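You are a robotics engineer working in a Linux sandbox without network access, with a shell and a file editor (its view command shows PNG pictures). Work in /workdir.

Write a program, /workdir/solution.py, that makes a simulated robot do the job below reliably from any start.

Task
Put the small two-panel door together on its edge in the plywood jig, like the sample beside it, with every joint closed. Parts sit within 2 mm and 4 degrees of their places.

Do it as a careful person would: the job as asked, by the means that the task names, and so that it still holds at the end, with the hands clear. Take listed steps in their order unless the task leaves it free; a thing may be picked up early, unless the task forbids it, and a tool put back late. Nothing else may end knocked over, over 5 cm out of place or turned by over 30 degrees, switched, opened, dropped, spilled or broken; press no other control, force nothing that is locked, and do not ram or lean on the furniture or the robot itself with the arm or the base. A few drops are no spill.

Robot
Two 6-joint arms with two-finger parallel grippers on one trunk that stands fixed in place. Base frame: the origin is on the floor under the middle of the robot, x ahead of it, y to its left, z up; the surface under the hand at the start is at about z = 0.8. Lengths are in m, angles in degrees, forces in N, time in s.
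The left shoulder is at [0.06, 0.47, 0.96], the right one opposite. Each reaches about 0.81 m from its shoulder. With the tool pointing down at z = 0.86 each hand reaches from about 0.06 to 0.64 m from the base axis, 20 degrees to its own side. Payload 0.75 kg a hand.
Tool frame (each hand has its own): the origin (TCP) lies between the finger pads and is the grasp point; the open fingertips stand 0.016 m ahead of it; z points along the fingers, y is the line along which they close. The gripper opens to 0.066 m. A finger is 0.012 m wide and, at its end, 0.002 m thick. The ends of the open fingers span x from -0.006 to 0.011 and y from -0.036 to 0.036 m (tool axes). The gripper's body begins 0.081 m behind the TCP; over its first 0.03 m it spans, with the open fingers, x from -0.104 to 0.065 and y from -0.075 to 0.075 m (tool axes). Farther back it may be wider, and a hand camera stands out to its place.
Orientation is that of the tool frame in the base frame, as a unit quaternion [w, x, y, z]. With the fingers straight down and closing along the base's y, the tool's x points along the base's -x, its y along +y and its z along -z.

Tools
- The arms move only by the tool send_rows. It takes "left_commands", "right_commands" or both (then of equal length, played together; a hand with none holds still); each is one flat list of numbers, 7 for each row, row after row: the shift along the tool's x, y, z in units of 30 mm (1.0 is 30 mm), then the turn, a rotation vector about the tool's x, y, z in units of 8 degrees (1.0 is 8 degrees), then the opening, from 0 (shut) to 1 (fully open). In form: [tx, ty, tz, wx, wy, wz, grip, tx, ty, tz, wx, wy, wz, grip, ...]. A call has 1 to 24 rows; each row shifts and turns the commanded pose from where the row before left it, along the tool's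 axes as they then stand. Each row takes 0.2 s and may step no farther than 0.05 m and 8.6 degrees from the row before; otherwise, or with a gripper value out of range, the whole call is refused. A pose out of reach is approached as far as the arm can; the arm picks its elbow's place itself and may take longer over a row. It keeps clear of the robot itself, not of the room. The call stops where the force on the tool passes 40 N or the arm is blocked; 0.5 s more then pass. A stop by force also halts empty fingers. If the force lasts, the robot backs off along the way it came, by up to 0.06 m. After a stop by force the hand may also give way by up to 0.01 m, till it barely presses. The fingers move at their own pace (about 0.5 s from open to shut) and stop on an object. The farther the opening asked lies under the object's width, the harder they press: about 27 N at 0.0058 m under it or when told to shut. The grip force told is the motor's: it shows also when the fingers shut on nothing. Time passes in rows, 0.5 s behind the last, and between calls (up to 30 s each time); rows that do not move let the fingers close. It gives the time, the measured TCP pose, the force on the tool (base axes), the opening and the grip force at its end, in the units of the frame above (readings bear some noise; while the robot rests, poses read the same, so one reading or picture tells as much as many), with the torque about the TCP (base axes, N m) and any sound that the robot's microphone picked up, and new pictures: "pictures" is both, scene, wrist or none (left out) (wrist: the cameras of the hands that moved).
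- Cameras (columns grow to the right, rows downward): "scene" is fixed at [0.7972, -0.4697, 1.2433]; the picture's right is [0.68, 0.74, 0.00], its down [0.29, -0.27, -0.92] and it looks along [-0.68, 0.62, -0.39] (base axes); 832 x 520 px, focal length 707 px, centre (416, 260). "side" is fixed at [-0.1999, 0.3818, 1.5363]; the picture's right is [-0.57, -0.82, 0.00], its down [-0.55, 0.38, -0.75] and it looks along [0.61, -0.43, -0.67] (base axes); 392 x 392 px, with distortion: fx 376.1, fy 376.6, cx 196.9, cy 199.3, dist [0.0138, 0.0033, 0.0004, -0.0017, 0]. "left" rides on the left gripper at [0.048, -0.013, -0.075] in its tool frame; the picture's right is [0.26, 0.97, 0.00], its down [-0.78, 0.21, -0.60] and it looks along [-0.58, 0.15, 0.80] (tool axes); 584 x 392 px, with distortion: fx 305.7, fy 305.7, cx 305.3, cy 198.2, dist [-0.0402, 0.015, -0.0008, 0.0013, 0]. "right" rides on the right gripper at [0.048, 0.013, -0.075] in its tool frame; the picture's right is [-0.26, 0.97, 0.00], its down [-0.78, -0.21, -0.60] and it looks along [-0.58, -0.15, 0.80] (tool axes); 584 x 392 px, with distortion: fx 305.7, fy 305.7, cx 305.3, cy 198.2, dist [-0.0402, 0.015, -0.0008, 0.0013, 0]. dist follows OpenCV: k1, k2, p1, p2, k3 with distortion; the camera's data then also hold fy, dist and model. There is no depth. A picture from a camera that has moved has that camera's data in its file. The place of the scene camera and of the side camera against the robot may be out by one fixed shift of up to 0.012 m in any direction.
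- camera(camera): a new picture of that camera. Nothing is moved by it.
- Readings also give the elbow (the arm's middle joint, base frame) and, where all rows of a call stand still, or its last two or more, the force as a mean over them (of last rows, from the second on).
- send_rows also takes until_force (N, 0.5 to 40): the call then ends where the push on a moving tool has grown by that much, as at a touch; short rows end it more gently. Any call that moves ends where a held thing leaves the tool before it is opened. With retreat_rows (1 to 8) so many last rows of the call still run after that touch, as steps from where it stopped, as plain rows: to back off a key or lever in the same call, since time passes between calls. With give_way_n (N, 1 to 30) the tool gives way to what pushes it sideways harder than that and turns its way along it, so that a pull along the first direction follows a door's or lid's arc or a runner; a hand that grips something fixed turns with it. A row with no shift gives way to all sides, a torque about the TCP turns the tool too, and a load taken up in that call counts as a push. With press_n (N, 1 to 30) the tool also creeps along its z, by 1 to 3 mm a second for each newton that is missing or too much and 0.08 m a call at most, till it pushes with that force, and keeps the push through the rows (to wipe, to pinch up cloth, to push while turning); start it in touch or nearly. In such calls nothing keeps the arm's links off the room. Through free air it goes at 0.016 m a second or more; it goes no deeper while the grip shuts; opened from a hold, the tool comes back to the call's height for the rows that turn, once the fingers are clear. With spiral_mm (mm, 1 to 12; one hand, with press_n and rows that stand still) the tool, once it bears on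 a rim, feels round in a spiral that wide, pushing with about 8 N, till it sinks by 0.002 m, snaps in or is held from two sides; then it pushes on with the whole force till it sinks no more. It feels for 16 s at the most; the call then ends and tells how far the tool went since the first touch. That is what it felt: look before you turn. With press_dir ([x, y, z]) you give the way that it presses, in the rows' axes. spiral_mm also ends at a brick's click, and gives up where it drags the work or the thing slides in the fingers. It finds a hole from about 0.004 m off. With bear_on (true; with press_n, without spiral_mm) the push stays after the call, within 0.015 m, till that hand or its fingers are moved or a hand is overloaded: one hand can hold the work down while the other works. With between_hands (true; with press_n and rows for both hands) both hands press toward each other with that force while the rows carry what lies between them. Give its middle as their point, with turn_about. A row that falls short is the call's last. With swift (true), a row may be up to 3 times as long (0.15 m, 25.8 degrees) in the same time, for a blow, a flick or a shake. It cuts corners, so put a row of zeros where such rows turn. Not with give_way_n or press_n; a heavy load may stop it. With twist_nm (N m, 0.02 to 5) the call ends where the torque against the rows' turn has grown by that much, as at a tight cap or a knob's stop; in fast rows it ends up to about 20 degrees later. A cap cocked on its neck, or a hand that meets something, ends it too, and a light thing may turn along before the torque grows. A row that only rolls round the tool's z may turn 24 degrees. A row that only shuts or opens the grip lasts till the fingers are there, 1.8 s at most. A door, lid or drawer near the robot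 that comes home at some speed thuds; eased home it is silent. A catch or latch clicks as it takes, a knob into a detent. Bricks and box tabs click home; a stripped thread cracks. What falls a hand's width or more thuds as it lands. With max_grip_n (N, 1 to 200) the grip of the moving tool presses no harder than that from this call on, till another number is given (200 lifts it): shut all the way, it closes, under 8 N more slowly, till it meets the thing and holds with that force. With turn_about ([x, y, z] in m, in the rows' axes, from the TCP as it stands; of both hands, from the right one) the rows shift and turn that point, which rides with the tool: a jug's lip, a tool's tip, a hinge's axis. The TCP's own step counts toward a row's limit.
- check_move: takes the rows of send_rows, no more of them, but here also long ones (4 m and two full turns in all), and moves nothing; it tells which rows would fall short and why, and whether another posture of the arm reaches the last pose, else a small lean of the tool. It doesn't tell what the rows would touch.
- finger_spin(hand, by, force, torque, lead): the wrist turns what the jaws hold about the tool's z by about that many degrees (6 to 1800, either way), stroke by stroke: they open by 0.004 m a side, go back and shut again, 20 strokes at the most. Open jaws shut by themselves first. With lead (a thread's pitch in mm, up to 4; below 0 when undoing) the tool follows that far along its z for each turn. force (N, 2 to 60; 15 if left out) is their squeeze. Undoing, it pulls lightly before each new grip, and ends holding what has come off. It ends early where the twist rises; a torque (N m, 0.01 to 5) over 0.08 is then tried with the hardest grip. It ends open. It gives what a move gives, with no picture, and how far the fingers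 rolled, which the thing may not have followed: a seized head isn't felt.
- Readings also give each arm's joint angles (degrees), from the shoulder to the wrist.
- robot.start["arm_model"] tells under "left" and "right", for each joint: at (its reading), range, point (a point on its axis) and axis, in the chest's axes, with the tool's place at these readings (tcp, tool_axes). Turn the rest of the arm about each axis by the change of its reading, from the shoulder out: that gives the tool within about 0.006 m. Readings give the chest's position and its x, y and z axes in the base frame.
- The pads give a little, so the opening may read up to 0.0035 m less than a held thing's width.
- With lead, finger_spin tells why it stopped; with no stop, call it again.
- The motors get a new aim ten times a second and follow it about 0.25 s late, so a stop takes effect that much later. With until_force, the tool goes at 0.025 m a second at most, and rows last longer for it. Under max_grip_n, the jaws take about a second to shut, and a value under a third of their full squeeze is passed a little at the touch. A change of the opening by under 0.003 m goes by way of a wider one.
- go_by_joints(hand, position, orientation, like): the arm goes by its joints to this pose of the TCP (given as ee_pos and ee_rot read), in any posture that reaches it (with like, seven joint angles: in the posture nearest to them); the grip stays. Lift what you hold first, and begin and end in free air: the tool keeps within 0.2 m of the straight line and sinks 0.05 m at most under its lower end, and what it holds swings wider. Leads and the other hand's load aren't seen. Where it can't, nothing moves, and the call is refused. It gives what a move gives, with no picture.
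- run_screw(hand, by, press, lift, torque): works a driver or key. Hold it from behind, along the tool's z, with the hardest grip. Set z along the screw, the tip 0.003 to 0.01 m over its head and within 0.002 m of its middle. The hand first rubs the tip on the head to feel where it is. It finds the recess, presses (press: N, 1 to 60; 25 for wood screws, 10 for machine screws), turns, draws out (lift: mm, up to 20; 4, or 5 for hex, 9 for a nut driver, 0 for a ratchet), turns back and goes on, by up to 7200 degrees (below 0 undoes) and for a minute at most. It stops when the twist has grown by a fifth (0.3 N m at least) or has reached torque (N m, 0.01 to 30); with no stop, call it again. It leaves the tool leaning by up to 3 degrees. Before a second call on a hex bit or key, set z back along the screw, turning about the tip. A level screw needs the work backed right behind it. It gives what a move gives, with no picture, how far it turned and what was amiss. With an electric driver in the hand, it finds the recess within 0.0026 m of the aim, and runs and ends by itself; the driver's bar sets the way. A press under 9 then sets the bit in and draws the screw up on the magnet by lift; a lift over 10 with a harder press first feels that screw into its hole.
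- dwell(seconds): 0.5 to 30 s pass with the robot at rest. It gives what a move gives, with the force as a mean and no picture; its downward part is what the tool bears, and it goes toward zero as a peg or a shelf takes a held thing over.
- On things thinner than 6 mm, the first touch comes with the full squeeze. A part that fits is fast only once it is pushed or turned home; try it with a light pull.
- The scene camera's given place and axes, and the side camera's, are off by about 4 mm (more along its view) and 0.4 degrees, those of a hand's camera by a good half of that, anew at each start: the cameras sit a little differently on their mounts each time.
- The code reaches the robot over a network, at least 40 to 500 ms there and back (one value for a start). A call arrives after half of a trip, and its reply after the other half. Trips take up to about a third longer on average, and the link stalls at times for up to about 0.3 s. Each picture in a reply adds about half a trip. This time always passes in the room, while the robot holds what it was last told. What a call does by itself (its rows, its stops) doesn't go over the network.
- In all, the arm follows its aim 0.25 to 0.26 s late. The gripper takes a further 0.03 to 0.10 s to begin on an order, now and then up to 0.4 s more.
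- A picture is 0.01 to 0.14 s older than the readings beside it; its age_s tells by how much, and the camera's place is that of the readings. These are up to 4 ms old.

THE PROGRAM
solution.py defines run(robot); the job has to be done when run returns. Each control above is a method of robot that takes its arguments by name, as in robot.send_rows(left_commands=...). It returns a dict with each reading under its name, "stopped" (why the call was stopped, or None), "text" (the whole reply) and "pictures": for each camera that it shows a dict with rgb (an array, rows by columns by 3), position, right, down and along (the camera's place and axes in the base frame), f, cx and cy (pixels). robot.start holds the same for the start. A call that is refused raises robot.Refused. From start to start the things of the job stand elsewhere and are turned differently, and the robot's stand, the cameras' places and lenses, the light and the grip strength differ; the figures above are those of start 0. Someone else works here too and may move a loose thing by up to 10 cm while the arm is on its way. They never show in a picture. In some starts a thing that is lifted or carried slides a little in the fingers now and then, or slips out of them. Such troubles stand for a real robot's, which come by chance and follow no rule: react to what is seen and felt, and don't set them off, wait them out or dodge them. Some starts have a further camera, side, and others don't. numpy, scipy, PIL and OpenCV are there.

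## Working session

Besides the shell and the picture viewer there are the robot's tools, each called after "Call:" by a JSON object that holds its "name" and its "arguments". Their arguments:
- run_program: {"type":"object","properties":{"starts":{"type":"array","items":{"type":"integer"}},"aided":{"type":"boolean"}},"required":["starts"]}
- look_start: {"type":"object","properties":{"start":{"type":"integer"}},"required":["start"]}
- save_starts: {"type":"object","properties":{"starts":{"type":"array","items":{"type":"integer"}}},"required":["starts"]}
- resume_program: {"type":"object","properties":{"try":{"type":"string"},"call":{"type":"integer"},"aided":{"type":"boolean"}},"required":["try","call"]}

Start 0 reads:
t: 0.0
left_ee_pos: [0.3145, 0.2757, 1.111]
left_ee_rot: [-0.005, 0.001, 1.0, 0.004]
left_ft_force: [0.7, 0.3, 1.1]
left_ft_torque: [0.04, -0.01, -0.01]
left_finger_gap: 0.066
left_grasp_force: 0.0
left_joint angles: [37.4, -6.3, 0.0, 87.4, 0.0, 99.7, 37.2]
left_elbow: [0.081, 0.454, 1.2649]
right_ee_pos: [0.343, -0.0787, 1.0169]
right_ee_rot: [-0.004, -0.002, 1.0, -0.007]
right_ft_force: [-0.5, 0.1, 0.4]
right_ft_torque: [-0.01, 0.01, -0.02]
right_finger_gap: 0.066
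right_grasp_force: 0.0
right_joint angles: [54.1, 26.3, 0.0, 61.0, 0.0, 93.6, 53.9]
right_elbow: [0.169, -0.3191, 1.2021]
chest position: [-0.0001, -0.0, 0.9602]
chest axes: [[1.0, 0.0, 0.0], [0.0, 1.0, 0.0], [0.0, 0.0, 1.0]]
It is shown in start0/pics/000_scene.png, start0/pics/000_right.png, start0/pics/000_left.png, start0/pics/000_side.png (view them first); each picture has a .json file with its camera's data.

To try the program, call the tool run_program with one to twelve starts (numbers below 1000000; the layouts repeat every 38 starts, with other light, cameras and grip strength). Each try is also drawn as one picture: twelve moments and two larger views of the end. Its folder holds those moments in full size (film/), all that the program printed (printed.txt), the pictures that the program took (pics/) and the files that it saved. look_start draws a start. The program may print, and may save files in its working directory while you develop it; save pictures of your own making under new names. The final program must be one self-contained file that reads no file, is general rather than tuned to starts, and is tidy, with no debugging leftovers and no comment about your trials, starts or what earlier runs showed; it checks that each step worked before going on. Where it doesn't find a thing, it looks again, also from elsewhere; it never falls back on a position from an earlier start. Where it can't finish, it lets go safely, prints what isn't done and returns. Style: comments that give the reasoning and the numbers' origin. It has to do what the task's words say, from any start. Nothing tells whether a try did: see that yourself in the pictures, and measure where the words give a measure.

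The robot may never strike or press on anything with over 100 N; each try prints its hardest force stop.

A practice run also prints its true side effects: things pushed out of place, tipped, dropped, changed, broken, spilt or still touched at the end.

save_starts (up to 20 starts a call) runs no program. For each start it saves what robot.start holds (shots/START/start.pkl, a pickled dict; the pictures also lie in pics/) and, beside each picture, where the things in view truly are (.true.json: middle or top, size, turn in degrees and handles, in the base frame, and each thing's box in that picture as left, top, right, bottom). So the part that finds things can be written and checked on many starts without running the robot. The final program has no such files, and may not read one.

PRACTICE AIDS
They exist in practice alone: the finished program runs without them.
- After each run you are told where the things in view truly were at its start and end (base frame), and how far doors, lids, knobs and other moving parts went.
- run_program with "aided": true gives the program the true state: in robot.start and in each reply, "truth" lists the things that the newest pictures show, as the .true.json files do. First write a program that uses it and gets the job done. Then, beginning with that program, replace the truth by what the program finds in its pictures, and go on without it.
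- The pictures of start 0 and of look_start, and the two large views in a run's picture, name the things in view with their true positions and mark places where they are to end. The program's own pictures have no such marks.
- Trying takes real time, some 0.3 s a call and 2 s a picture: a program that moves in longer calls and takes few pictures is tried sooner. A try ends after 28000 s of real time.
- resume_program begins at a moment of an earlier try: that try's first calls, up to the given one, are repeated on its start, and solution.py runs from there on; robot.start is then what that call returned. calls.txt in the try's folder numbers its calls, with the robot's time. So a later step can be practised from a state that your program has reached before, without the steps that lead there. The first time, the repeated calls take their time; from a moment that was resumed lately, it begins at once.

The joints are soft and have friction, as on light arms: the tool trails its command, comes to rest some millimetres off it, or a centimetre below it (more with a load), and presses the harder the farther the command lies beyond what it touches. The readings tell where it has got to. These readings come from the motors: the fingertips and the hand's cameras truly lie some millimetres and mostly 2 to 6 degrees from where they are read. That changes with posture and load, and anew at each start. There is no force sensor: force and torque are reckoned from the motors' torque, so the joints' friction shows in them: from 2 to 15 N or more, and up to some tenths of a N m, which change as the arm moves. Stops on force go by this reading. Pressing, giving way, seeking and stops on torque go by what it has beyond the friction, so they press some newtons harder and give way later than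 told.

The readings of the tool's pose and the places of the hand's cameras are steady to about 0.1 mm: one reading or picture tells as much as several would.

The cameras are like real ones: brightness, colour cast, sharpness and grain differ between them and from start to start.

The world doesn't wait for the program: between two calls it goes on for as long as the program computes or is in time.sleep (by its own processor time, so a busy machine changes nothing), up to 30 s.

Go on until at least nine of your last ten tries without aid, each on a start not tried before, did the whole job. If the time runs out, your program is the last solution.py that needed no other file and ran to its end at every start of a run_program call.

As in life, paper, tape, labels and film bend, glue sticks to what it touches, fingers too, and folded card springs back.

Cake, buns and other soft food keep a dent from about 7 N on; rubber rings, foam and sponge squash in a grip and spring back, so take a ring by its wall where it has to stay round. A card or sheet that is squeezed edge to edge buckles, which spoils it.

```bash
cd /workdir; ls -laR . | head -50; cat start0/pics/*.json; nproc; free -g; python3 -c "import cv2, scipy, numpy; print(cv2.__version__, scipy.__version__, numpy.__version__)"
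```

```text
.:
total 16
drwxr-xr-x  4 agent agent 4096 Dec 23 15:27 .
drwxr-xr-x 22 root  root  4096 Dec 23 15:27 ..
drwxr-xr-x  2 agent agent 4096 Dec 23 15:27 pics
drwxr-xr-x  3 agent agent 4096 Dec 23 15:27 start0

./pics:
total 8
drwxr-xr-x 2 agent agent 4096 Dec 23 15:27 .
drwxr-xr-x 4 agent agent 4096 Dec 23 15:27 ..

./start0:
total 12
drwxr-xr-x 3 agent agent 4096 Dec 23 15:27 .
drwxr-xr-x 4 agent agent 4096 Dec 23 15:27 ..
drwxr-xr-x 2 agent agent 4096 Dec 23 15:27 pics

./start0/pics:
total 1500
drwxr-xr-x 2 agent agent   4096 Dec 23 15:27 .
drwxr-xr-x 3 agent agent   4096 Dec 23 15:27 ..
-rw-r--r-- 1 agent agent    275 Jan  1  1970 000_left.json
-rw-r--r-- 1 agent agent 317931 Jan  1  1970 000_left.png
-rw-r--r-- 1 agent agent    278 Jan  1  1970 000_right.json
-rw-r--r-- 1 agent agent 303562 Jan  1  1970 000_right.png
-rw-r--r-- 1 agent agent    197 Jan  1  1970 000_scene.json
-rw-r--r-- 1 agent agent 653890 Jan  1  1970 000_scene.png
-rw-r--r-- 1 agent agent    277 Jan  1  1970 000_side.json
-rw-r--r-- 1 agent agent 228109 Jan  1  1970 000_side.png
{"position": [0.2674, 0.264, 1.1862], "right": [-0.2535, 0.9673, 0.0118], "down": [0.7816, 0.1976, 0.5916], "along": [0.5699, 0.1592, -0.8061], "f": 305.7, "cx": 305.3, "cy": 198.2, "fy": 305.7, "dist": [-0.0402, 0.015, -0.0008, 0.0013, 0], "model": "radial", "age_s": 0.034}{"position": [0.2967, -0.0646, 1.0923], "right": [0.254, 0.9671, -0.0142], "down": [0.7809, -0.1964, 0.5931], "along": [0.5708, -0.1617, -0.8051], "f": 305.7, "cx": 305.3, "cy": 198.2, "fy": 305.7, "dist": [-0.0402, 0.015, -0.0008, 0.0013, 0], "model": "radial", "age_s": 0.037}{"position": [0.7972, -0.4697, 1.2433], "right": [0.6768, 0.7361, 0.0], "down": [0.2903, -0.2669, -0.9189], "along": [-0.6765, 0.622, -0.3944], "f": 706.8, "cx": 416.0,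 "cy": 260.0, "age_s": 0.095}{"position": [-0.1999, 0.3818, 1.5363], "right": [-0.5705, -0.8213, 0.0], "down": [-0.5466, 0.3797, -0.7464], "along": [0.613, -0.4258, -0.6655], "f": 376.1, "cx": 196.9, "cy": 199.3, "fy": 376.6, "dist": [0.0138, 0.0033, 0.0004, -0.0017, 0], "model": "radial", "age_s": 0.065}2
               total        used        free      shared  buff/cache   available
Mem:               3           0           3           0           0           3
Swap:              0           0           0
4.12.0 1.16.1 2.3.5
```

View /workdir/start0/pics/000_scene.png

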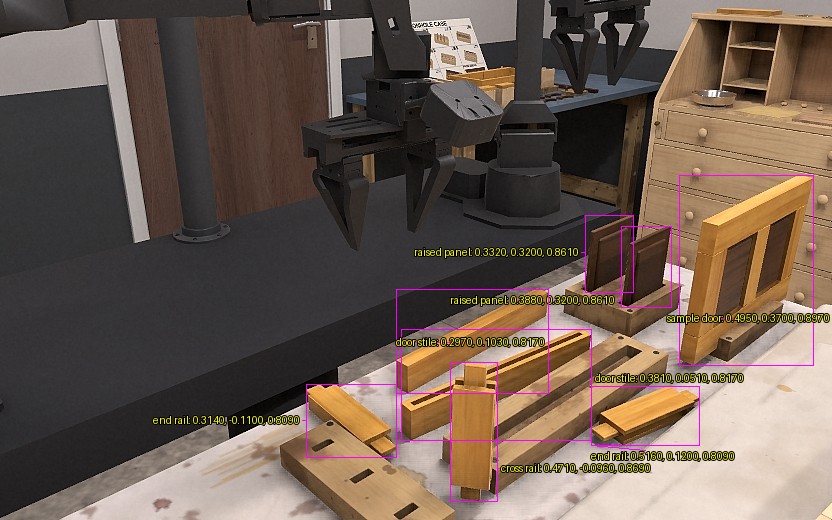

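View /workdir/start0/pics/000_right.png

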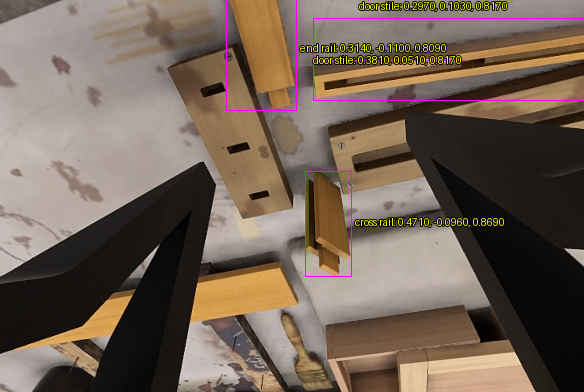

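View /workdir/start0/pics/000_left.png

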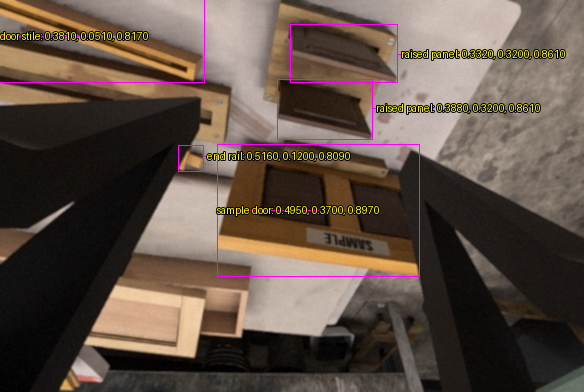

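View /workdir/start0/pics/000_side.png

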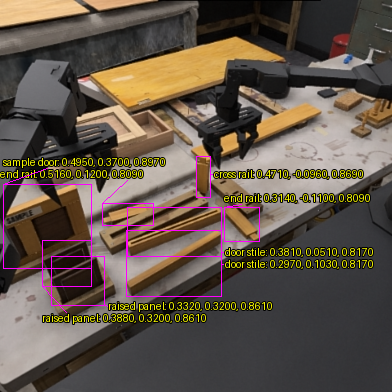

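Call:
{"name": "save_starts", "arguments": {"starts": [0,1,2,3,4,5,6,7,8,9,10,11,12,13,14,15,16,17,18,19]}}

```text
shots/0: start.pkl, pics/000_scene.true.json, pics/000_right.true.json, pics/000_left.true.json, pics/000_side.true.json
shots/1: start.pkl, pics/000_scene.true.json, pics/000_right.true.json, pics/000_left.true.json, pics/000_side.true.json
shots/2: start.pkl, pics/000_scene.true.json, pics/000_right.true.json, pics/000_left.true.json, pics/000_side.true.json
shots/3: start.pkl, pics/000_scene.true.json, pics/000_right.true.json, pics/000_left.true.json, pics/000_side.true.json
shots/4: start.pkl, pics/000_scene.true.json, pics/000_right.true.json, pics/000_left.true.json, pics/000_side.true.json
shots/5: start.pkl, pics/000_scene.true.json, pics/000_right.true.json, pics/000_left.true.json, pics/000_side.true.json
shots/6: start.pkl, pics/000_scene.true.json, pics/000_right.true.json, pics/000_left.true.json, pics/000_side.true.json
shots/7: start.pkl, pics/000_scene.true.json, pics/000_right.true.json, pics/000_left.true.json, pics/000_side.true.json
shots/8: start.pkl, pics/000_scene.true.json, pics/000_right.true.json, pics/000_left.true.json, pics/000_side.true.json
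shots/9: start.pkl, pics/000_scene.true.json, pics/000_right.true.json, pics/000_left.true.json, pics/000_side.true.json
shots/10: start.pkl, pics/000_scene.true.json, pics/000_right.true.json, pics/000_left.true.json, pics/000_side.true.json
shots/11: start.pkl, pics/000_scene.true.json, pics/000_right.true.json, pics/000_left.true.json, pics/000_side.true.json
shots/12: start.pkl, pics/000_scene.true.json, pics/000_right.true.json, pics/000_left.true.json, pics/000_side.true.json
shots/13: start.pkl, pics/000_scene.true.json, pics/000_right.true.json, pics/000_left.true.json, pics/000_side.true.json
shots/14: start.pkl, pics/000_scene.true.json, pics/000_right.true.json, pics/000_left.true.json, pics/000_side.true.json
shots/15: start.pkl, pics/000_scene.true.json, pics/000_right.true.json, pics/000_left.true.json, pics/000_side.true.json
shots/16: start.pkl, pics/000_scene.true.json, pics/000_right.true.json, pics/000_left.true.json, pics/000_side.true.json
shots/17: start.pkl, pics/000_scene.true.json, pics/000_right.true.json, pics/000_left.true.json, pics/000_side.true.json
shots/18: start.pkl, pics/000_scene.true.json, pics/000_right.true.json, pics/000_left.true.json, pics/000_side.true.json
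shots/19: start.pkl, pics/000_scene.true.json, pics/000_right.true.json, pics/000_left.true.json, pics/000_side.true.json
```

```bash
cd /workdir; ls -R shots | head -30; cat shots/0/pics/*scene*.true.json
```

```text
shots:
0
1
10
11
12
13
14
15
16
17
18
19
2
3
4
5
6
7
8
9

shots/0:
pics
start.pkl

shots/0/pics:
000_left.json
000_left.png
000_left.true.json
{"time_s": 0.0, "things": [{"name": "door stile", "centre": [0.381, 0.051, 0.817], "size": [0.26, 0.018, 0.035], "yaw": -97.0, "tilt": 0, "foot_top_z": [0.8, 0.835], "box": [401, 329, 591, 440]}, {"name": "end rail", "centre": [0.516, 0.12, 0.809], "size": [0.035, 0.018, 0.138], "yaw": -13.0, "tilt": 90, "foot_top_z": [0.8, 0.818], "box": [591, 386, 699, 445]}, {"name": "end rail", "centre": [0.314, -0.11, 0.809], "size": [0.035, 0.018, 0.138], "yaw": 86.0, "tilt": 90, "foot_top_z": [0.8, 0.818], "box": [306, 384, 396, 457]}, {"name": "cross rail", "centre": [0.471, -0.096, 0.869], "size": [0.034, 0.018, 0.138], "yaw": -145.0, "tilt": 0, "foot_top_z": [0.8, 0.938], "box": [450, 362, 497, 501]}, {"name": "raised panel", "centre": [0.332, 0.32, 0.861], "size": [0.093, 0.013, 0.115], "yaw": -90.0, "tilt": 0, "foot_top_z": [0.804, 0.919], "box": [585, 215, 633, 292]}, {"name": "raised panel", "centre": [0.388, 0.32, 0.861], "size": [0.093, 0.013, 0.115], "yaw": -90.0, "tilt": 0, "foot_top_z": [0.804, 0.919], "box": [621, 226, 671, 307]}, {"name": "door stile", "centre": [0.297, 0.103, 0.817], "size": [0.26, 0.018, 0.035], "yaw": -88.0, "tilt": 180, "foot_top_z": [0.8, 0.835], "box": [396, 289, 548, 393]}, {"name": "sample door", "centre": [0.495, 0.37, 0.897], "size": [0.26, 0.018, 0.17], "yaw": -90.0, "tilt": 0, "foot_top_z": [0.812, 0.982], "box": [679, 175, 813, 365]}]}
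```

Call:
{"name": "save_starts", "arguments": {"starts": [20,21,22,23,24,25,26,27,28,29,30,31,32,33,34,35,36,37]}}

```text
shots/20: start.pkl, pics/000_scene.true.json, pics/000_right.true.json, pics/000_left.true.json, pics/000_side.true.json
shots/21: start.pkl, pics/000_scene.true.json, pics/000_right.true.json, pics/000_left.true.json, pics/000_side.true.json
shots/22: start.pkl, pics/000_scene.true.json, pics/000_right.true.json, pics/000_left.true.json, pics/000_side.true.json
shots/23: start.pkl, pics/000_scene.true.json, pics/000_right.true.json, pics/000_left.true.json, pics/000_side.true.json
shots/24: start.pkl, pics/000_scene.true.json, pics/000_right.true.json, pics/000_left.true.json, pics/000_side.true.json
shots/25: start.pkl, pics/000_scene.true.json, pics/000_right.true.json, pics/000_left.true.json, pics/000_side.true.json
shots/26: start.pkl, pics/000_scene.true.json, pics/000_right.true.json, pics/000_left.true.json, pics/000_side.true.json
shots/27: start.pkl, pics/000_scene.true.json, pics/000_right.true.json, pics/000_left.true.json, pics/000_side.true.json
shots/28: start.pkl, pics/000_scene.true.json, pics/000_right.true.json, pics/000_left.true.json, pics/000_side.true.json
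shots/29: start.pkl, pics/000_scene.true.json, pics/000_right.true.json, pics/000_left.true.json, pics/000_side.true.json
shots/30: start.pkl, pics/000_scene.true.json, pics/000_right.true.json, pics/000_left.true.json, pics/000_side.true.json
shots/31: start.pkl, pics/000_scene.true.json, pics/000_right.true.json, pics/000_left.true.json, pics/000_side.true.json
shots/32: start.pkl, pics/000_scene.true.json, pics/000_right.true.json, pics/000_left.true.json, pics/000_side.true.json
shots/33: start.pkl, pics/000_scene.true.json, pics/000_right.true.json, pics/000_left.true.json, pics/000_side.true.json
shots/34: start.pkl, pics/000_scene.true.json, pics/000_right.true.json, pics/000_left.true.json, pics/000_side.true.json
shots/35: start.pkl, pics/000_scene.true.json, pics/000_right.true.json, pics/000_left.true.json, pics/000_side.true.json
shots/36: start.pkl, pics/000_scene.true.json, pics/000_right.true.json, pics/000_left.true.json, pics/000_side.true.json
shots/37: start.pkl, pics/000_scene.true.json, pics/000_right.true.json, pics/000_left.true.json, pics/000_side.true.json
```

```bash
cd /workdir; python3 -c "
import pickle, json
d=pickle.load(open('shots/0/start.pkl','rb'))
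for k,v in d.items():
    if k=='pictures':
        for c,p in v.items(): print(c,{a:(b if a!='rgb' else b.shape) for a,b in p.items()})
    else: print(k, v)
"
python3 -c "
import json,glob
for s in range(38):
    try:
        T={}
        for f in glob.glob(f'/workdir/shots/{s}/pics/*.true.json'):
            for t in json.load(open(f))['things']:
                T[(t['name'],tuple(t['centre']))]=t
    except Exception as e: print(e); continue
    print('---',s)
    for k in sorted(T): t=T[k]; print('  ',t['name'],t['centre'],t['size'],t['yaw'],t['tilt'])
" | head -330
```

```text
stopped None
text t: 0.0
left_ee_pos: [0.3145, 0.2757, 1.111]
left_ee_rot: [-0.005, 0.001, 1.0, 0.004]
left_ft_force: [0.7, 0.3, 1.1]
left_ft_torque: [0.04, -0.01, -0.01]
left_finger_gap: 0.066
left_grasp_force: 0.0
left_joint angles: [37.4, -6.3, 0.0, 87.4, 0.0, 99.7, 37.2]
left_elbow: [0.081, 0.454, 1.2649]
right_ee_pos: [0.343, -0.0787, 1.0169]
right_ee_rot: [-0.004, -0.002, 1.0, -0.007]
right_ft_force: [-0.5, 0.1, 0.4]
right_ft_torque: [-0.01, 0.01, -0.02]
right_finger_gap: 0.066
right_grasp_force: 0.0
right_joint angles: [54.1, 26.3, 0.0, 61.0, 0.0, 93.6, 53.9]
right_elbow: [0.169, -0.3191, 1.2021]
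chest position: [-0.0001, -0.0, 0.9602]
chest axes: [[1.0, 0.0, 0.0], [0.0, 1.0, 0.0], [0.0, 0.0, 1.0]]
t 0.0
left_ee_pos [0.3145, 0.2757, 1.111]
left_ee_rot [-0.005, 0.001, 1.0, 0.004]
left_ft_force [0.7, 0.3, 1.1]
left_ft_torque [0.04, -0.01, -0.01]
left_finger_gap 0.066
left_grasp_force 0.0
left_joint angles [37.4, -6.3, 0.0, 87.4, 0.0, 99.7, 37.2]
left_elbow [0.081, 0.454, 1.2649]
right_ee_pos [0.343, -0.0787, 1.0169]
right_ee_rot [-0.004, -0.002, 1.0, -0.007]
right_ft_force [-0.5, 0.1, 0.4]
right_ft_torque [-0.01, 0.01, -0.02]
right_finger_gap 0.066
right_grasp_force 0.0
right_joint angles [54.1, 26.3, 0.0, 61.0, 0.0, 93.6, 53.9]
right_elbow [0.169, -0.3191, 1.2021]
chest position [-0.0001, -0.0, 0.9602]
chest axes [[1.0, 0.0, 0.0], [0.0, 1.0, 0.0], [0.0, 0.0, 1.0]]
scene {'position': array([ 0.7972, -0.4697,  1.2433]), 'right': array([0.6768, 0.7361, 0.    ]), 'down': array([ 0.2903, -0.2669, -0.9189]), 'along': array([-0.6765,  0.622 , -0.3944]), 'f': 706.8, 'cx': 416.0, 'cy': 260.0, 'age_s': 0.095, 'rgb': (520, 832, 3)}
right {'position': array([ 0.2967, -0.0646,  1.0923]), 'right': array([ 0.254 ,  0.9671, -0.0142]), 'down': array([ 0.7809, -0.1964,  0.5931]), 'along': array([ 0.5708, -0.1617, -0.8051]), 'f': 305.7, 'cx': 305.3, 'cy': 198.2, 'fy': 305.7, 'dist': array([-0.0402,  0.015 , -0.0008,  0.0013,  0.    ]), 'model': 'radial', 'age_s': 0.037, 'rgb': (392, 584, 3)}
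left {'position': array([0.2674, 0.264 , 1.1862]), 'right': array([-0.2535,  0.9673,  0.0118]), 'down': array([0.7816, 0.1976, 0.5916]), 'along': array([ 0.5699,  0.1592, -0.8061]), 'f': 305.7, 'cx': 305.3, 'cy': 198.2, 'fy': 305.7, 'dist': array([-0.0402,  0.015 , -0.0008,  0.0013,  0.    ]), 'model': 'radial', 'age_s': 0.034, 'rgb': (392, 584, 3)}
side {'position': array([-0.1999,  0.3818,  1.5363]), 'right': array([-0.5705, -0.8213,  0.    ]), 'down': array([-0.5466,  0.3797, -0.7464]), 'along': array([ 0.613 , -0.4258, -0.6655]), 'f': 376.1, 'cx': 196.9, 'cy': 199.3, 'fy': 376.6, 'dist': array([ 0.0138,  0.0033,  0.0004, -0.0017,  0.    ]), 'model': 'radial', 'age_s': 0.065, 'rgb': (392, 392, 3)}
arm_model {'left': {'at': [37.36, -6.28, 0.0, 87.41, -0.03, 99.66, 37.21], 'range': [[-175.0, 175.0], [-104.0, 70.0], [0.0, 0.0], [2.0, 178.0], [-175.0, 175.0], [-105.0, 126.0], [-175.0, 175.0]], 'point': [[0.06, 0.47, -0.048], [0.06, 0.47, 0.0], [0.06, 0.47, 0.0], [0.081, 0.454, 0.3047], [0.238, 0.3341, 0.3356], [0.3166, 0.2741, 0.351], [0.3154, 0.2751, 0.2462]], 'axis': [[0.0, 0.0, -1.0], [0.6068, 0.7949, 0.0], [0.0, 0.0, 0.0], [0.6068, 0.7949, 0.0], [-0.7854, 0.5995, -0.1542], [0.6067, 0.7949, 0.0004], [0.0107, -0.0088, 0.9999]], 'slides': [False, False, False, False, False, False, False], 'tcp': [0.3145, 0.2759, 0.1512], 'tool_axes': [[-0.9999, 0.0017, 0.01], [0.0018, 1.0, 0.0087], [-0.01, 0.0088, -0.9999]]}, 'right': {'at': [54.12, 26.34, 0.0, 60.97, -0.01, 93.65, 53.91], 'range': [[-175.0, 175.0], [-104.0, 70.0], [0.0, 0.0], [2.0, 178.0], [-175.0, 175.0], [-105.0, 126.0], [-175.0, 175.0]], 'point': [[0.06, -0.47, -0.0481], [0.06, -0.47, 0.0], [0.06, -0.47, 0.0], [0.1693, -0.3189, 0.2424], [0.2864, -0.157, 0.2518], [0.3449, -0.0761, 0.2565], [0.3439, -0.0775, 0.1518]],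 'axis': [[0.0, 0.0, 1.0], [-0.8103, 0.586, 0.0], [0.0, 0.0, 0.0], [-0.8103, 0.586, 0.0], [0.5854, 0.8094, 0.0469], [-0.8103, 0.586, -0.0001], [-0.0097, -0.0137, -0.9999]], 'slides': [False, False, False, False, False, False, False], 'tcp': [0.343, -0.0788, 0.0568], 'tool_axes': [[-1.0, -0.0029, 0.009], [-0.003, 0.9999, -0.0136], [-0.0089, -0.0137, -0.9999]]}}
--- 0
   cross rail [0.471, -0.096, 0.869] [0.034, 0.018, 0.138] -145.0 0
   door stile [0.297, 0.103, 0.817] [0.26, 0.018, 0.035] -88.0 180
   door stile [0.381, 0.051, 0.817] [0.26, 0.018, 0.035] -97.0 0
   end rail [0.314, -0.11, 0.809] [0.035, 0.018, 0.138] 86.0 90
   end rail [0.516, 0.12, 0.809] [0.035, 0.018, 0.138] -13.0 90
   raised panel [0.332, 0.32, 0.861] [0.093, 0.013, 0.115] -90.0 0
   raised panel [0.388, 0.32, 0.861] [0.093, 0.013, 0.115] -90.0 0
   sample door [0.495, 0.37, 0.897] [0.26, 0.018, 0.17] -90.0 0
--- 1
   cross rail [0.379, -0.437, 0.827] [0.034, 0.018, 0.138] -166.0 90
   door stile [0.313, -0.05, 0.817] [0.26, 0.018, 0.035] -93.0 180
   door stile [0.383, -0.073, 0.817] [0.26, 0.018, 0.035] -90.0 0
   end rail [0.379, -0.434, 0.809] [0.035, 0.018, 0.138] -51.0 90
   end rail [0.471, -0.253, 0.809] [0.035, 0.018, 0.138] 106.0 90
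   raised panel [0.332, 0.17, 0.861] [0.093, 0.013, 0.115] -90.0 0
   raised panel [0.388, 0.17, 0.861] [0.093, 0.013, 0.115] -90.0 0
   sample door [0.495, 0.22, 0.897] [0.26, 0.018, 0.17] -90.0 0
--- 2
   cross rail [0.351, -0.44, 0.809] [0.034, 0.018, 0.138] 94.0 90
   door stile [0.236, -0.174, 0.817] [0.26, 0.018, 0.035] -91.0 180
   door stile [0.334, -0.155, 0.817] [0.26, 0.018, 0.035] -100.0 0
   end rail [0.337, -0.506, 0.809] [0.035, 0.018, 0.138] 84.0 90
   end rail [0.434, -0.157, 0.837] [0.035, 0.018, 0.138] 94.0 77
   paper-wrapped board [0.702, -0.038, 0.815] [0.646, 0.4, 0.031] -90.0 0
   raised panel [0.282, 0.12, 0.861] [0.093, 0.013, 0.115] -90.0 0
   raised panel [0.338, 0.12, 0.861] [0.093, 0.013, 0.115] -90.0 0
   sample door [0.445, 0.17, 0.897] [0.26, 0.018, 0.17] -90.0 0
   small pigeonhole drawer [0.75, -0.01, 0.857] [0.16, 0.2, 0.053] -178.0 0
--- 3
   cross rail [0.424, -0.387, 0.809] [0.034, 0.018, 0.138] 79.0 90
   door stile [0.27, -0.042, 0.817] [0.26, 0.018, 0.035] -95.0 180
   door stile [0.321, -0.102, 0.817] [0.26, 0.018, 0.035] -93.0 0
   dyed maple slat [0.56, -0.595, 0.828] [0.54, 0.08, 0.012] -89.0 0
   end rail [0.242, -0.402, 0.809] [0.035, 0.018, 0.138] 60.0 90
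   end rail [0.482, -0.307, 0.819] [0.035, 0.018, 0.138] -163.0 90
   paper-wrapped board [0.702, 0.012, 0.815] [0.646, 0.4, 0.031] -90.0 0
   raised panel [0.282, 0.17, 0.861] [0.093, 0.013, 0.115] -90.0 0
   raised panel [0.338, 0.17, 0.861] [0.093, 0.013, 0.115] -90.0 0
   sample door [0.445, 0.22, 0.897] [0.26, 0.018, 0.17] -90.0 0
   small pigeonhole drawer [0.75, 0.04, 0.857] [0.16, 0.2, 0.053] -178.0 0
--- 4
   cross rail [0.251, -0.332, 0.809] [0.034, 0.018, 0.138] 0.0 90
   door stile [0.248, -0.091, 0.817] [0.26, 0.018, 0.035] -83.0 180
   door stile [0.316, -0.062, 0.817] [0.26, 0.018, 0.035] 86.0 0
   end rail [0.358, -0.256, 0.809] [0.035, 0.018, 0.138] -83.0 90
   end rail [0.501, -0.333, 0.835] [0.035, 0.018, 0.138] 90.0 61
   raised panel [0.282, 0.17, 0.861] [0.093, 0.013, 0.115] -90.0 0
   raised panel [0.338, 0.17, 0.861] [0.093, 0.013, 0.115] -90.0 0
   sample door [0.445, 0.22, 0.897] [0.26, 0.018, 0.17] -90.0 0
--- 5
   cross rail [0.414, -0.285, 0.809] [0.034, 0.018, 0.138] 77.0 90
   door stile [0.248, -0.056, 0.817] [0.26, 0.018, 0.035] -93.0 180
   door stile [0.317, 0.05, 0.818] [0.26, 0.018, 0.035] -90.0 6
   end rail [0.311, 0.059, 0.858] [0.035, 0.018, 0.138] 91.0 52
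   end rail [0.322, -0.329, 0.809] [0.035, 0.018, 0.138] 28.0 90
   paper-wrapped board [0.702, 0.112, 0.815] [0.646, 0.4, 0.031] -90.0 0
   raised panel [0.282, 0.27, 0.861] [0.093, 0.013, 0.115] -90.0 0
   raised panel [0.338, 0.27, 0.861] [0.093, 0.013, 0.115] -90.0 0
   sample door [0.445, 0.32, 0.897] [0.26, 0.018, 0.17] -90.0 0
   small pigeonhole drawer [0.74, -0.101, 0.857] [0.16, 0.2, 0.053] -1.0 0
--- 6
   cross rail [0.447, -0.319, 0.809] [0.034, 0.018, 0.138] -80.0 90
   door stile [0.239, 0.01, 0.817] [0.26, 0.018, 0.035] -88.0 180
   door stile [0.324, -0.098, 0.817] [0.26, 0.018, 0.035] -89.0 0
   end rail [0.348, -0.38, 0.809] [0.035, 0.018, 0.138] 8.0 90
   end rail [0.453, -0.169, 0.809] [0.035, 0.018, 0.138] 1.0 90
   paper-wrapped board [0.702, 0.062, 0.815] [0.646, 0.4, 0.031] -90.0 0
   raised panel [0.282, 0.22, 0.861] [0.093, 0.013, 0.115] -90.0 0
   raised panel [0.338, 0.22, 0.861] [0.093, 0.013, 0.115] -90.0 0
   sample door [0.445, 0.27, 0.897] [0.26, 0.018, 0.17] -90.0 0
--- 7
   cross rail [0.302, -0.318, 0.809] [0.034, 0.018, 0.138] 95.0 90
   door stile [0.254, -0.01, 0.817] [0.26, 0.018, 0.035] -87.0 180
   door stile [0.311, -0.053, 0.817] [0.26, 0.018, 0.035] -94.0 0
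   end rail [0.39, -0.357, 0.809] [0.035, 0.018, 0.138] -65.0 90
   end rail [0.438, -0.219, 0.825] [0.035, 0.018, 0.138] -116.0 79
   raised panel [0.282, 0.22, 0.861] [0.093, 0.013, 0.115] -90.0 0
   raised panel [0.338, 0.22, 0.861] [0.093, 0.013, 0.115] -90.0 0
   sample door [0.445, 0.27, 0.897] [0.26, 0.018, 0.17] -90.0 0
--- 8
   cross rail [0.354, -0.395, 0.809] [0.034, 0.018, 0.138] -87.0 90
   door stile [0.296, -0.078, 0.817] [0.26, 0.018, 0.035] -83.0 180
   door stile [0.384, -0.072, 0.817] [0.26, 0.018, 0.035] -91.0 0
   end rail [0.4, -0.248, 0.821] [0.035, 0.018, 0.138] -101.0 75
   end rail [0.474, -0.257, 0.809] [0.035, 0.018, 0.138] -87.0 90
   raised panel [0.332, 0.17, 0.861] [0.093, 0.013, 0.115] -90.0 0
   raised panel [0.388, 0.17, 0.861] [0.093, 0.013, 0.115] -90.0 0
   sample door [0.495, 0.22, 0.897] [0.26, 0.018, 0.17] -90.0 0
--- 9
   cross rail [0.389, -0.21, 0.827] [0.034, 0.018, 0.138] 83.0 69
   door stile [0.243, -0.075, 0.817] [0.26, 0.018, 0.035] -92.0 180
   door stile [0.334, -0.065, 0.817] [0.26, 0.018, 0.035] -89.0 0
   dyed maple slat [0.559, -0.545, 0.828] [0.54, 0.08, 0.012] -90.0 0
   end rail [0.316, -0.352, 0.809] [0.035, 0.018, 0.138] -106.0 90
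   end rail [0.471, -0.285, 0.809] [0.035, 0.018, 0.138] 9.0 90
   raised panel [0.282, 0.22, 0.861] [0.093, 0.013, 0.115] -90.0 0
   raised panel [0.338, 0.22, 0.861] [0.093, 0.013, 0.115] -90.0 0
   sample door [0.445, 0.27, 0.897] [0.26, 0.018, 0.17] -90.0 0
   small pigeonhole drawer [0.74, -0.152, 0.857] [0.16, 0.2, 0.053] -1.0 0
--- 10
   cross rail [0.312, -0.336, 0.809] [0.034, 0.018, 0.138] 0.0 90
   door stile [0.242, -0.069, 0.817] [0.26, 0.018, 0.035] -89.0 180
   door stile [0.325, -0.046, 0.817] [0.26, 0.018, 0.035] -86.0 0
   dyed maple slat [0.559, -0.495, 0.828] [0.54, 0.08, 0.012] -90.0 0
   end rail [0.427, -0.168, 0.821] [0.035, 0.018, 0.138] 90.0 76
   end rail [0.469, -0.158, 0.809] [0.035, 0.018, 0.138] 1.0 90
   paper-wrapped board [0.702, 0.112, 0.815] [0.646, 0.4, 0.031] -90.0 0
   raised panel [0.282, 0.27, 0.861] [0.093, 0.013, 0.115] -90.0 0
   raised panel [0.338, 0.27, 0.861] [0.093, 0.013, 0.115] -90.0 0
   sample door [0.445, 0.32, 0.897] [0.26, 0.018, 0.17] -90.0 0
   small pigeonhole drawer [0.74, -0.102, 0.857] [0.16, 0.2, 0.053] -1.0 0
--- 11
   cross rail [0.327, -0.114, 0.817] [0.034, 0.018, 0.138] 37.0 90
   door stile [0.347, 0.11, 0.817] [0.26, 0.018, 0.035] -98.0 180
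   door stile [0.432, 0.056, 0.817] [0.26, 0.018, 0.035] 86.0 0
   end rail [0.396, -0.285, 0.809] [0.035, 0.018, 0.138] -60.0 90
   end rail [0.563, 0.051, 0.809] [0.035, 0.018, 0.138] -4.0 90
   raised panel [0.382, 0.32, 0.861] [0.093, 0.013, 0.115] -90.0 0
   raised panel [0.438, 0.32, 0.861] [0.093, 0.013, 0.115] -90.0 0
   sample door [0.545, 0.37, 0.897] [0.26, 0.018, 0.17] -90.0 0
--- 12
   cross rail [0.297, -0.375, 0.809] [0.034, 0.018, 0.138] -180.0 90
   door stile [0.279, 0.008, 0.817] [0.26, 0.018, 0.035] -94.0 180
   door stile [0.342, 0.007, 0.817] [0.26, 0.018, 0.035] -97.0 0
   end rail [0.376, -0.382, 0.809] [0.035, 0.018, 0.138] 156.0 90
   end rail [0.42, -0.396, 0.809] [0.035, 0.018, 0.138] -14.0 90
   raised panel [0.282, 0.22, 0.861] [0.093, 0.013, 0.115] -90.0 0
   raised panel [0.338, 0.22, 0.861] [0.093, 0.013, 0.115] -90.0 0
   sample door [0.445, 0.27, 0.897] [0.26, 0.018, 0.17] -90.0 0
--- 13
   cross rail [0.406, -0.329, 0.809] [0.034, 0.018, 0.138] -75.0 90
   door stile [0.293, -0.051, 0.817] [0.26, 0.018, 0.035] -89.0 180
   door stile [0.345, -0.025, 0.817] [0.26, 0.018, 0.035] -88.0 0
   end rail [0.235, -0.162, 0.809] [0.035, 0.018, 0.138] 162.0 90
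   end rail [0.268, -0.216, 0.82] [0.035, 0.018, 0.138] -77.0 79
   paper-wrapped board [0.702, 0.062, 0.815] [0.646, 0.4, 0.031] -90.0 0
   raised panel [0.282, 0.22, 0.861] [0.093, 0.013, 0.115] -90.0 0
   raised panel [0.338, 0.22, 0.861] [0.093, 0.013, 0.115] -90.0 0
   sample door [0.445, 0.27, 0.897] [0.26, 0.018, 0.17] -90.0 0
--- 14
   cross rail [0.401, -0.257, 0.809] [0.034, 0.018, 0.138] 100.0 90
   door stile [0.304, -0.098, 0.817] [0.26, 0.018, 0.035] -90.0 180
   door stile [0.373, -0.085, 0.817] [0.26, 0.018, 0.035] -95.0 0
   end rail [0.34, -0.189, 0.817] [0.035, 0.018, 0.138] 173.0 90
   end rail [0.456, -0.402, 0.809] [0.035, 0.018, 0.138] -64.0 90
   raised panel [0.332, 0.17, 0.861] [0.093, 0.013, 0.115] -90.0 0
   raised panel [0.388, 0.17, 0.861] [0.093, 0.013, 0.115] -90.0 0
   sample door [0.495, 0.22, 0.897] [0.26, 0.018, 0.17] -90.0 0
--- 15
   cross rail [0.461, 0.023, 0.809] [0.034, 0.018, 0.138] -12.0 90
   door stile [0.263, 0.113, 0.817] [0.26, 0.018, 0.035] -78.0 180
   door stile [0.343, 0.059, 0.817] [0.26, 0.018, 0.035] -84.0 0
   end rail [0.292, -0.294, 0.809] [0.035, 0.018, 0.138] 105.0 90
   end rail [0.472, 0.133, 0.815] [0.035, 0.018, 0.138] -10.0 82
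   raised panel [0.282, 0.32, 0.861] [0.093, 0.013, 0.115] -90.0 0
   raised panel [0.338, 0.32, 0.861] [0.093, 0.013, 0.115] -90.0 0
   sample door [0.445, 0.37, 0.897] [0.26, 0.018, 0.17] -90.0 0
--- 16
   cross rail [0.518, -0.277, 0.809] [0.034, 0.018, 0.138] 2.0 90
   door stile [0.31, -0.153, 0.817] [0.26, 0.018, 0.035] -86.0 180
   door stile [0.365, -0.061, 0.817] [0.26, 0.018, 0.035] -95.0 0
   end rail [0.416, -0.25, 0.809] [0.035, 0.018, 0.138] 79.0 90
   end rail [0.511, -0.138, 0.809] [0.035, 0.018, 0.138] -178.0 90
   raised panel [0.332, 0.17, 0.861] [0.093, 0.013, 0.115] -90.0 0
   raised panel [0.388, 0.17, 0.861] [0.093, 0.013, 0.115] -90.0 0
   sample door [0.495, 0.22, 0.897] [0.26, 0.018, 0.17] -90.0 0
--- 17
   cross rail [0.506, 0.001, 0.817] [0.034, 0.018, 0.138] -167.0 90
   door stile [0.298, 0.055, 0.817] [0.26, 0.018, 0.035] -99.0 180
   door stile [0.361, 0.027, 0.817] [0.26, 0.018, 0.035] -88.0 0
   end rail [0.376, -0.347, 0.809] [0.035, 0.018, 0.138] -106.0 90
   end rail [0.39, -0.152, 0.809] [0.035, 0.018, 0.138] 81.0 90
   paper-wrapped board [0.752, 0.112, 0.815] [0.646, 0.4, 0.031] -90.0 0
   raised panel [0.332, 0.27, 0.861] [0.093, 0.013, 0.115] -90.0 0
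   raised panel [0.388, 0.27, 0.861] [0.093, 0.013, 0.115] -90.0 0
   sample door [0.495, 0.32, 0.897] [0.26, 0.018, 0.17] -90.0 0
--- 18
   cross rail [0.257, -0.415, 0.809] [0.034, 0.018, 0.138] -169.0 90
   door stile [0.23, -0.029, 0.817] [0.26, 0.018, 0.035] -92.0 180
   door stile [0.305, -0.056, 0.817] [0.26, 0.018, 0.035] -92.0 0
   dyed maple slat [0.56, -0.545, 0.828] [0.54, 0.08, 0.012] -90.0 0
   end rail [0.407, -0.329, 0.809] [0.035, 0.018, 0.138] 80.0 90
   end rail [0.499, -0.27, 0.838] [0.035, 0.018, 0.138] 82.0 61
   raised panel [0.282, 0.22, 0.861] [0.093, 0.013, 0.115] -90.0 0
   raised panel [0.338, 0.22, 0.861] [0.093, 0.013, 0.115] -90.0 0
   sample door [0.445, 0.27, 0.897] [0.26, 0.018, 0.17] -90.0 0
   small framed panel [0.78, -0.025, 0.892] [0.278, 0.22, 0.017] -93.0 0
   small pigeonhole drawer [0.74, -0.151, 0.857] [0.16, 0.2, 0.053] -1.0 0
--- 19
   cross rail [0.272, -0.329, 0.809] [0.034, 0.018, 0.138] 55.0 90
   door stile [0.247, -0.064, 0.817] [0.26, 0.018, 0.035] -100.0 180
   door stile [0.33, 0.06, 0.817] [0.26, 0.018, 0.035] -81.0 0
   end rail [0.297, -0.16, 0.822] [0.035, 0.018, 0.138] 95.0 74
   end rail [0.311, -0.279, 0.809] [0.035, 0.018, 0.138] 69.0 90
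   raised panel [0.282, 0.27, 0.861] [0.093, 0.013, 0.115] -90.0 0
   raised panel [0.338, 0.27, 0.861] [0.093, 0.013, 0.115] -90.0 0
   sample door [0.445, 0.32, 0.897] [0.26, 0.018, 0.17] -90.0 0
--- 20
   cross rail [0.244, -0.25, 0.809] [0.034, 0.018, 0.138] -113.0 90
   door stile [0.248, -0.047, 0.817] [0.26, 0.018, 0.035] -100.0 180
   door stile [0.324, -0.069, 0.817] [0.26, 0.018, 0.035] -94.0 0
   dyed maple slat [0.56, -0.595, 0.828] [0.54, 0.08, 0.012] -89.0 0
   end rail [0.323, -0.269, 0.826] [0.035, 0.018, 0.138] 123.0 77
   end rail [0.383, -0.38, 0.809] [0.035, 0.018, 0.138] 70.0 90
   raised panel [0.282, 0.17, 0.861] [0.093, 0.013, 0.115] -90.0 0
   raised panel [0.338, 0.17, 0.861] [0.093, 0.013, 0.115] -90.0 0
   sample door [0.445, 0.22, 0.897] [0.26, 0.018, 0.17] -90.0 0
--- 21
   cross rail [0.429, -0.067, 0.837] [0.034, 0.018, 0.138] -126.0 90
   door stile [0.3, 0.067, 0.817] [0.26, 0.018, 0.035] -97.0 180
   door stile [0.373, 0.103, 0.817] [0.26, 0.018, 0.035] -99.0 0
   end rail [0.372, -0.265, 0.809] [0.035, 0.018, 0.138] -124.0 90
   end rail [0.509, -0.021, 0.809] [0.035, 0.018, 0.138] 1.0 90
   paper-wrapped board [0.752, 0.162, 0.815] [0.646, 0.4, 0.031] -90.0 0
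   raised panel [0.332, 0.32, 0.861] [0.093, 0.013, 0.115] -90.0 0
   raised panel [0.388, 0.32, 0.861] [0.093, 0.013, 0.115] -90.0 0
   sample door [0.495, 0.37, 0.897] [0.26, 0.018, 0.17] -90.0 0
--- 22
   cross rail [0.515, -0.231, 0.809] [0.034, 0.018, 0.138] 176.0 90
   door stile [0.3, -0.074, 0.817] [0.26, 0.018, 0.035] -88.0 180
   door stile [0.368, -0.105, 0.817] [0.26, 0.018, 0.035] -92.0 0
   end rail [0.433, -0.216, 0.837] [0.035, 0.018, 0.138] -165.0 90
   end rail [0.446, -0.414, 0.809] [0.035, 0.018, 0.138] -75.0 90
   paper-wrapped board [0.752, 0.012, 0.815] [0.646, 0.4, 0.031] -90.0 0
   raised panel [0.332, 0.17, 0.861] [0.093, 0.013, 0.115] -90.0 0
   raised panel [0.388, 0.17, 0.861] [0.093, 0.013, 0.115] -90.0 0
   sample door [0.495, 0.22, 0.897] [0.26, 0.018, 0.17] -90.0 0
--- 23
   cross rail [0.407, -0.292, 0.817] [0.034, 0.018, 0.138] 52.0 81
   door stile [0.326, 0.024, 0.817] [0.26, 0.018, 0.035] -94.0 180
   door stile [0.402, 0.06, 0.817] [0.26, 0.018, 0.035] -90.0 0
   end rail [0.391, -0.338, 0.809] [0.035, 0.018, 0.138] 38.0 90
   end rail [0.518, -0.2, 0.809] [0.035, 0.018, 0.138] 26.0 90
   raised panel [0.332, 0.27, 0.861] [0.093, 0.013, 0.115] -90.0 0
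   raised panel [0.388, 0.27, 0.861] [0.093, 0.013, 0.115] -90.0 0
   sample door [0.495, 0.32, 0.897] [0.26, 0.018, 0.17] -90.0 0
--- 24
   cross rail [0.263, -0.35, 0.809] [0.034, 0.018, 0.138] 21.0 90
   door stile [0.239, -0.019, 0.817] [0.26, 0.018, 0.035] -91.0 180
   door stile [0.341, -0.018, 0.817] [0.26, 0.018, 0.035] -94.0 0
   end rail [0.424, -0.334, 0.809] [0.035, 0.018, 0.138] 95.0 90
   end rail [0.466, -0.251, 0.809] [0.035, 0.018, 0.138] -170.0 90
   paper-wrapped board [0.702, 0.062, 0.815] [0.646, 0.4, 0.031] -90.0 0
   raised panel [0.282, 0.22, 0.861] [0.093, 0.013, 0.115] -90.0 0
   raised panel [0.338, 0.22, 0.861] [0.093, 0.013, 0.115] -90.0 0
   sample door [0.445, 0.27, 0.897] [0.26, 0.018, 0.17] -90.0 0
   small pigeonhole drawer [0.75, 0.09, 0.857] [0.16, 0.2, 0.053] -178.0 0
--- 25
   cross rail [0.501, -0.33, 0.836] [0.034, 0.018, 0.138] -85.0 61
   door stile [0.243, -0.073, 0.817] [0.26, 0.018, 0.035] -95.0 180
   door stile [0.33, -0.058, 0.817] [0.26, 0.018, 0.035] -79.0 0
   end rail [0.415, -0.412, 0.809] [0.035, 0.018, 0.138] 119.0 90
   end rail [0.423, -0.488, 0.809] [0.035, 0.018, 0.138] 115.0 90
   raised panel [0.282, 0.17, 0.861] [0.093, 0.013, 0.115] -90.0 0
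   raised panel [0.338, 0.17, 0.861] [0.093, 0.013, 0.115] -90.0 0
   sample door [0.445, 0.22, 0.897] [0.26, 0.018, 0.17] -90.0 0
--- 26
   cross rail [0.402, -0.426, 0.809] [0.034, 0.018, 0.138] -32.0 90
   door stile [0.337, 0.01, 0.817] [0.26, 0.018, 0.035] -92.0 180
   door stile [0.469, -0.128, 0.817] [0.26, 0.018, 0.035] 91.0 0
   end rail [0.309, -0.373, 0.809] [0.035, 0.018, 0.138] -83.0 90
   end rail [0.31, -0.205, 0.809] [0.035, 0.018, 0.138] 94.0 90
   paper-wrapped board [0.702, 0.062, 0.815] [0.646, 0.4, 0.031] -90.0 0
   raised panel [0.282, 0.22, 0.861] [0.093, 0.013, 0.115] -90.0 0
   raised panel [0.338, 0.22, 0.861] [0.093, 0.013, 0.115] -90.0 0
   sample door [0.445, 0.27, 0.897] [0.26, 0.018, 0.17] -90.0 0
   small pigeonhole drawer [0.75, 0.09, 0.857] [0.16, 0.2, 0.053] -178.0 0
--- 27
   cross rail [0.41, -0.416, 0.809] [0.034, 0.018, 0.138] -140.0 90
   door stile [0.254, -0.068, 0.817] [0.26, 0.018, 0.035] -83.0 180
   door stile [0.318, -0.071, 0.817] [0.26, 0.018, 0.035] -96.0 0
   dyed maple slat [0.56, -0.595, 0.828] [0.54, 0.08, 0.012] -89.0 0
   end rail [0.291, -0.255, 0.809] [0.035, 0.018, 0.138] -77.0 90
   end rail [0.513, -0.298, 0.84] [0.035, 0.018, 0.138] -94.0 90
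   paper-wrapped board [0.702, 0.012, 0.815] [0.646, 0.4, 0.031] -90.0 0
   raised panel [0.282, 0.17, 0.861] [0.093, 0.013, 0.115] -90.0 0
   raised panel [0.338, 0.17, 0.861] [0.093, 0.013, 0.115] -90.0 0
   sample door [0.445, 0.22, 0.897] [0.26, 0.018, 0.17] -90.0 0
   small framed panel [0.78, -0.075, 0.892] [0.278, 0.22, 0.017] -94.0 0
   small pigeonhole drawer [0.74, -0.201, 0.857] [0.16, 0.2, 0.053] -1.0 0
   small pigeonhole drawer [0.75, 0.04, 0.857] [0.16, 0.2, 0.053] -178.0 0
--- 28
   cross rail [0.287, -0.282, 0.809] [0.034, 0.018, 0.138] 95.0 90
   door stile [0.338, 0.007, 0.817] [0.26, 0.018, 0.035] -95.0 180
   door stile [0.399, 0.039, 0.817] [0.26, 0.018, 0.035] 93.0 0
   end rail [0.412, -0.255, 0.809] [0.035, 0.018, 0.138] 78.0 90
   end rail [0.532, -0.051, 0.809] [0.035, 0.018, 0.138] 1.0 90
   raised panel [0.332, 0.32, 0.861] [0.093, 0.013, 0.115] -90.0 0
   raised panel [0.388, 0.32, 0.861] [0.093, 0.013, 0.115] -90.0 0
   sample door [0.495, 0.37, 0.897] [0.26, 0.018, 0.17] -90.0 0
--- 29
   cross rail [0.348, -0.217, 0.809] [0.034, 0.018, 0.138] 95.0 90
   door stile [0.356, -0.035, 0.817] [0.26, 0.018, 0.035] -94.0 180
   door stile [0.431, -0.024, 0.817] [0.26, 0.018, 0.035] -88.0 0
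   end rail [0.419, -0.176, 0.809] [0.035, 0.018, 0.138] -127.0 90
   end rail [0.454, -0.382, 0.809] [0.035, 0.018, 0.138] 164.0 90
   raised panel [0.382, 0.22, 0.861] [0.093, 0.013, 0.115] -90.0 0
   raised panel [0.438, 0.22, 0.861] [0.093, 0.013, 0.115] -90.0 0
   sample door [0.545, 0.27, 0.897] [0.26, 0.018, 0.17] -90.0 0
--- 30
   cross rail [0.255, -0.106, 0.809] [0.034, 0.018, 0.138] -177.0 90
   door stile [0.234, 0.06, 0.817] [0.26, 0.018, 0.035] -94.0 180
   door stile [0.316, 0.014, 0.817] [0.26, 0.018, 0.035] -87.0 0
   end rail [0.316, -0.286, 0.809] [0.035, 0.018, 0.138] 69.0 90
   end rail [0.382, -0.19, 0.836] [0.035, 0.018, 0.138] -10.0 63
   raised panel [0.282, 0.27, 0.861] [0.093, 0.013, 0.115] -90.0 0
   raised panel [0.338, 0.27, 0.861] [0.093, 0.013, 0.115] -90.0 0
   sample door [0.445, 0.32, 0.897] [0.26, 0.018, 0.17] -90.0 0
   small pigeonhole drawer [0.74, -0.101, 0.857] [0.16, 0.2, 0.053] -1.0 0
--- 31
   cross rail [0.466, -0.273, 0.816] [0.034, 0.018, 0.138] -168.0 90
   door stile [0.31, 0.0, 0.817] [0.26, 0.018, 0.035] -92.0 180
   door stile [0.383, 0.014, 0.817] [0.26, 0.018, 0.035] -77.0 0
   end rail [0.392, -0.303, 0.809] [0.035, 0.018, 0.138] 79.0 90
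   end rail [0.508, 0.07, 0.809] [0.035, 0.018, 0.138] -176.0 90
   raised panel [0.332, 0.32, 0.861] [0.093, 0.013, 0.115] -90.0 0
   raised panel [0.388, 0.32, 0.861] [0.093, 0.013, 0.115] -90.0 0
   sample door [0.495, 0.37, 0.897] [0.26, 0.018, 0.17] -90.0 0
--- 32
   cross rail [0.499, -0.383, 0.809] [0.034, 0.018, 0.138] -89.0 90
   door stile [0.316, -0.109, 0.817] [0.26, 0.018, 0.035] -77.0 180
   door stile [0.388, -0.114, 0.817] [0.26, 0.018, 0.035] -85.0 0
   end rail [0.287, -0.227, 0.809] [0.035, 0.018, 0.138] 53.0 90
   end rail [0.508, -0.166, 0.809] [0.035, 0.018, 0.138] 2.0 90
   raised panel [0.332, 0.17, 0.861] [0.093, 0.013, 0.115] -90.0 0
   raised panel [0.388, 0.17, 0.861] [0.093, 0.013, 0.115] -90.0 0
   sample door [0.495, 0.22, 0.897] [0.26, 0.018, 0.17] -90.0 0
--- 33
   cross rail [0.276, -0.196, 0.817] [0.034, 0.018, 0.138] -85.0 90
```

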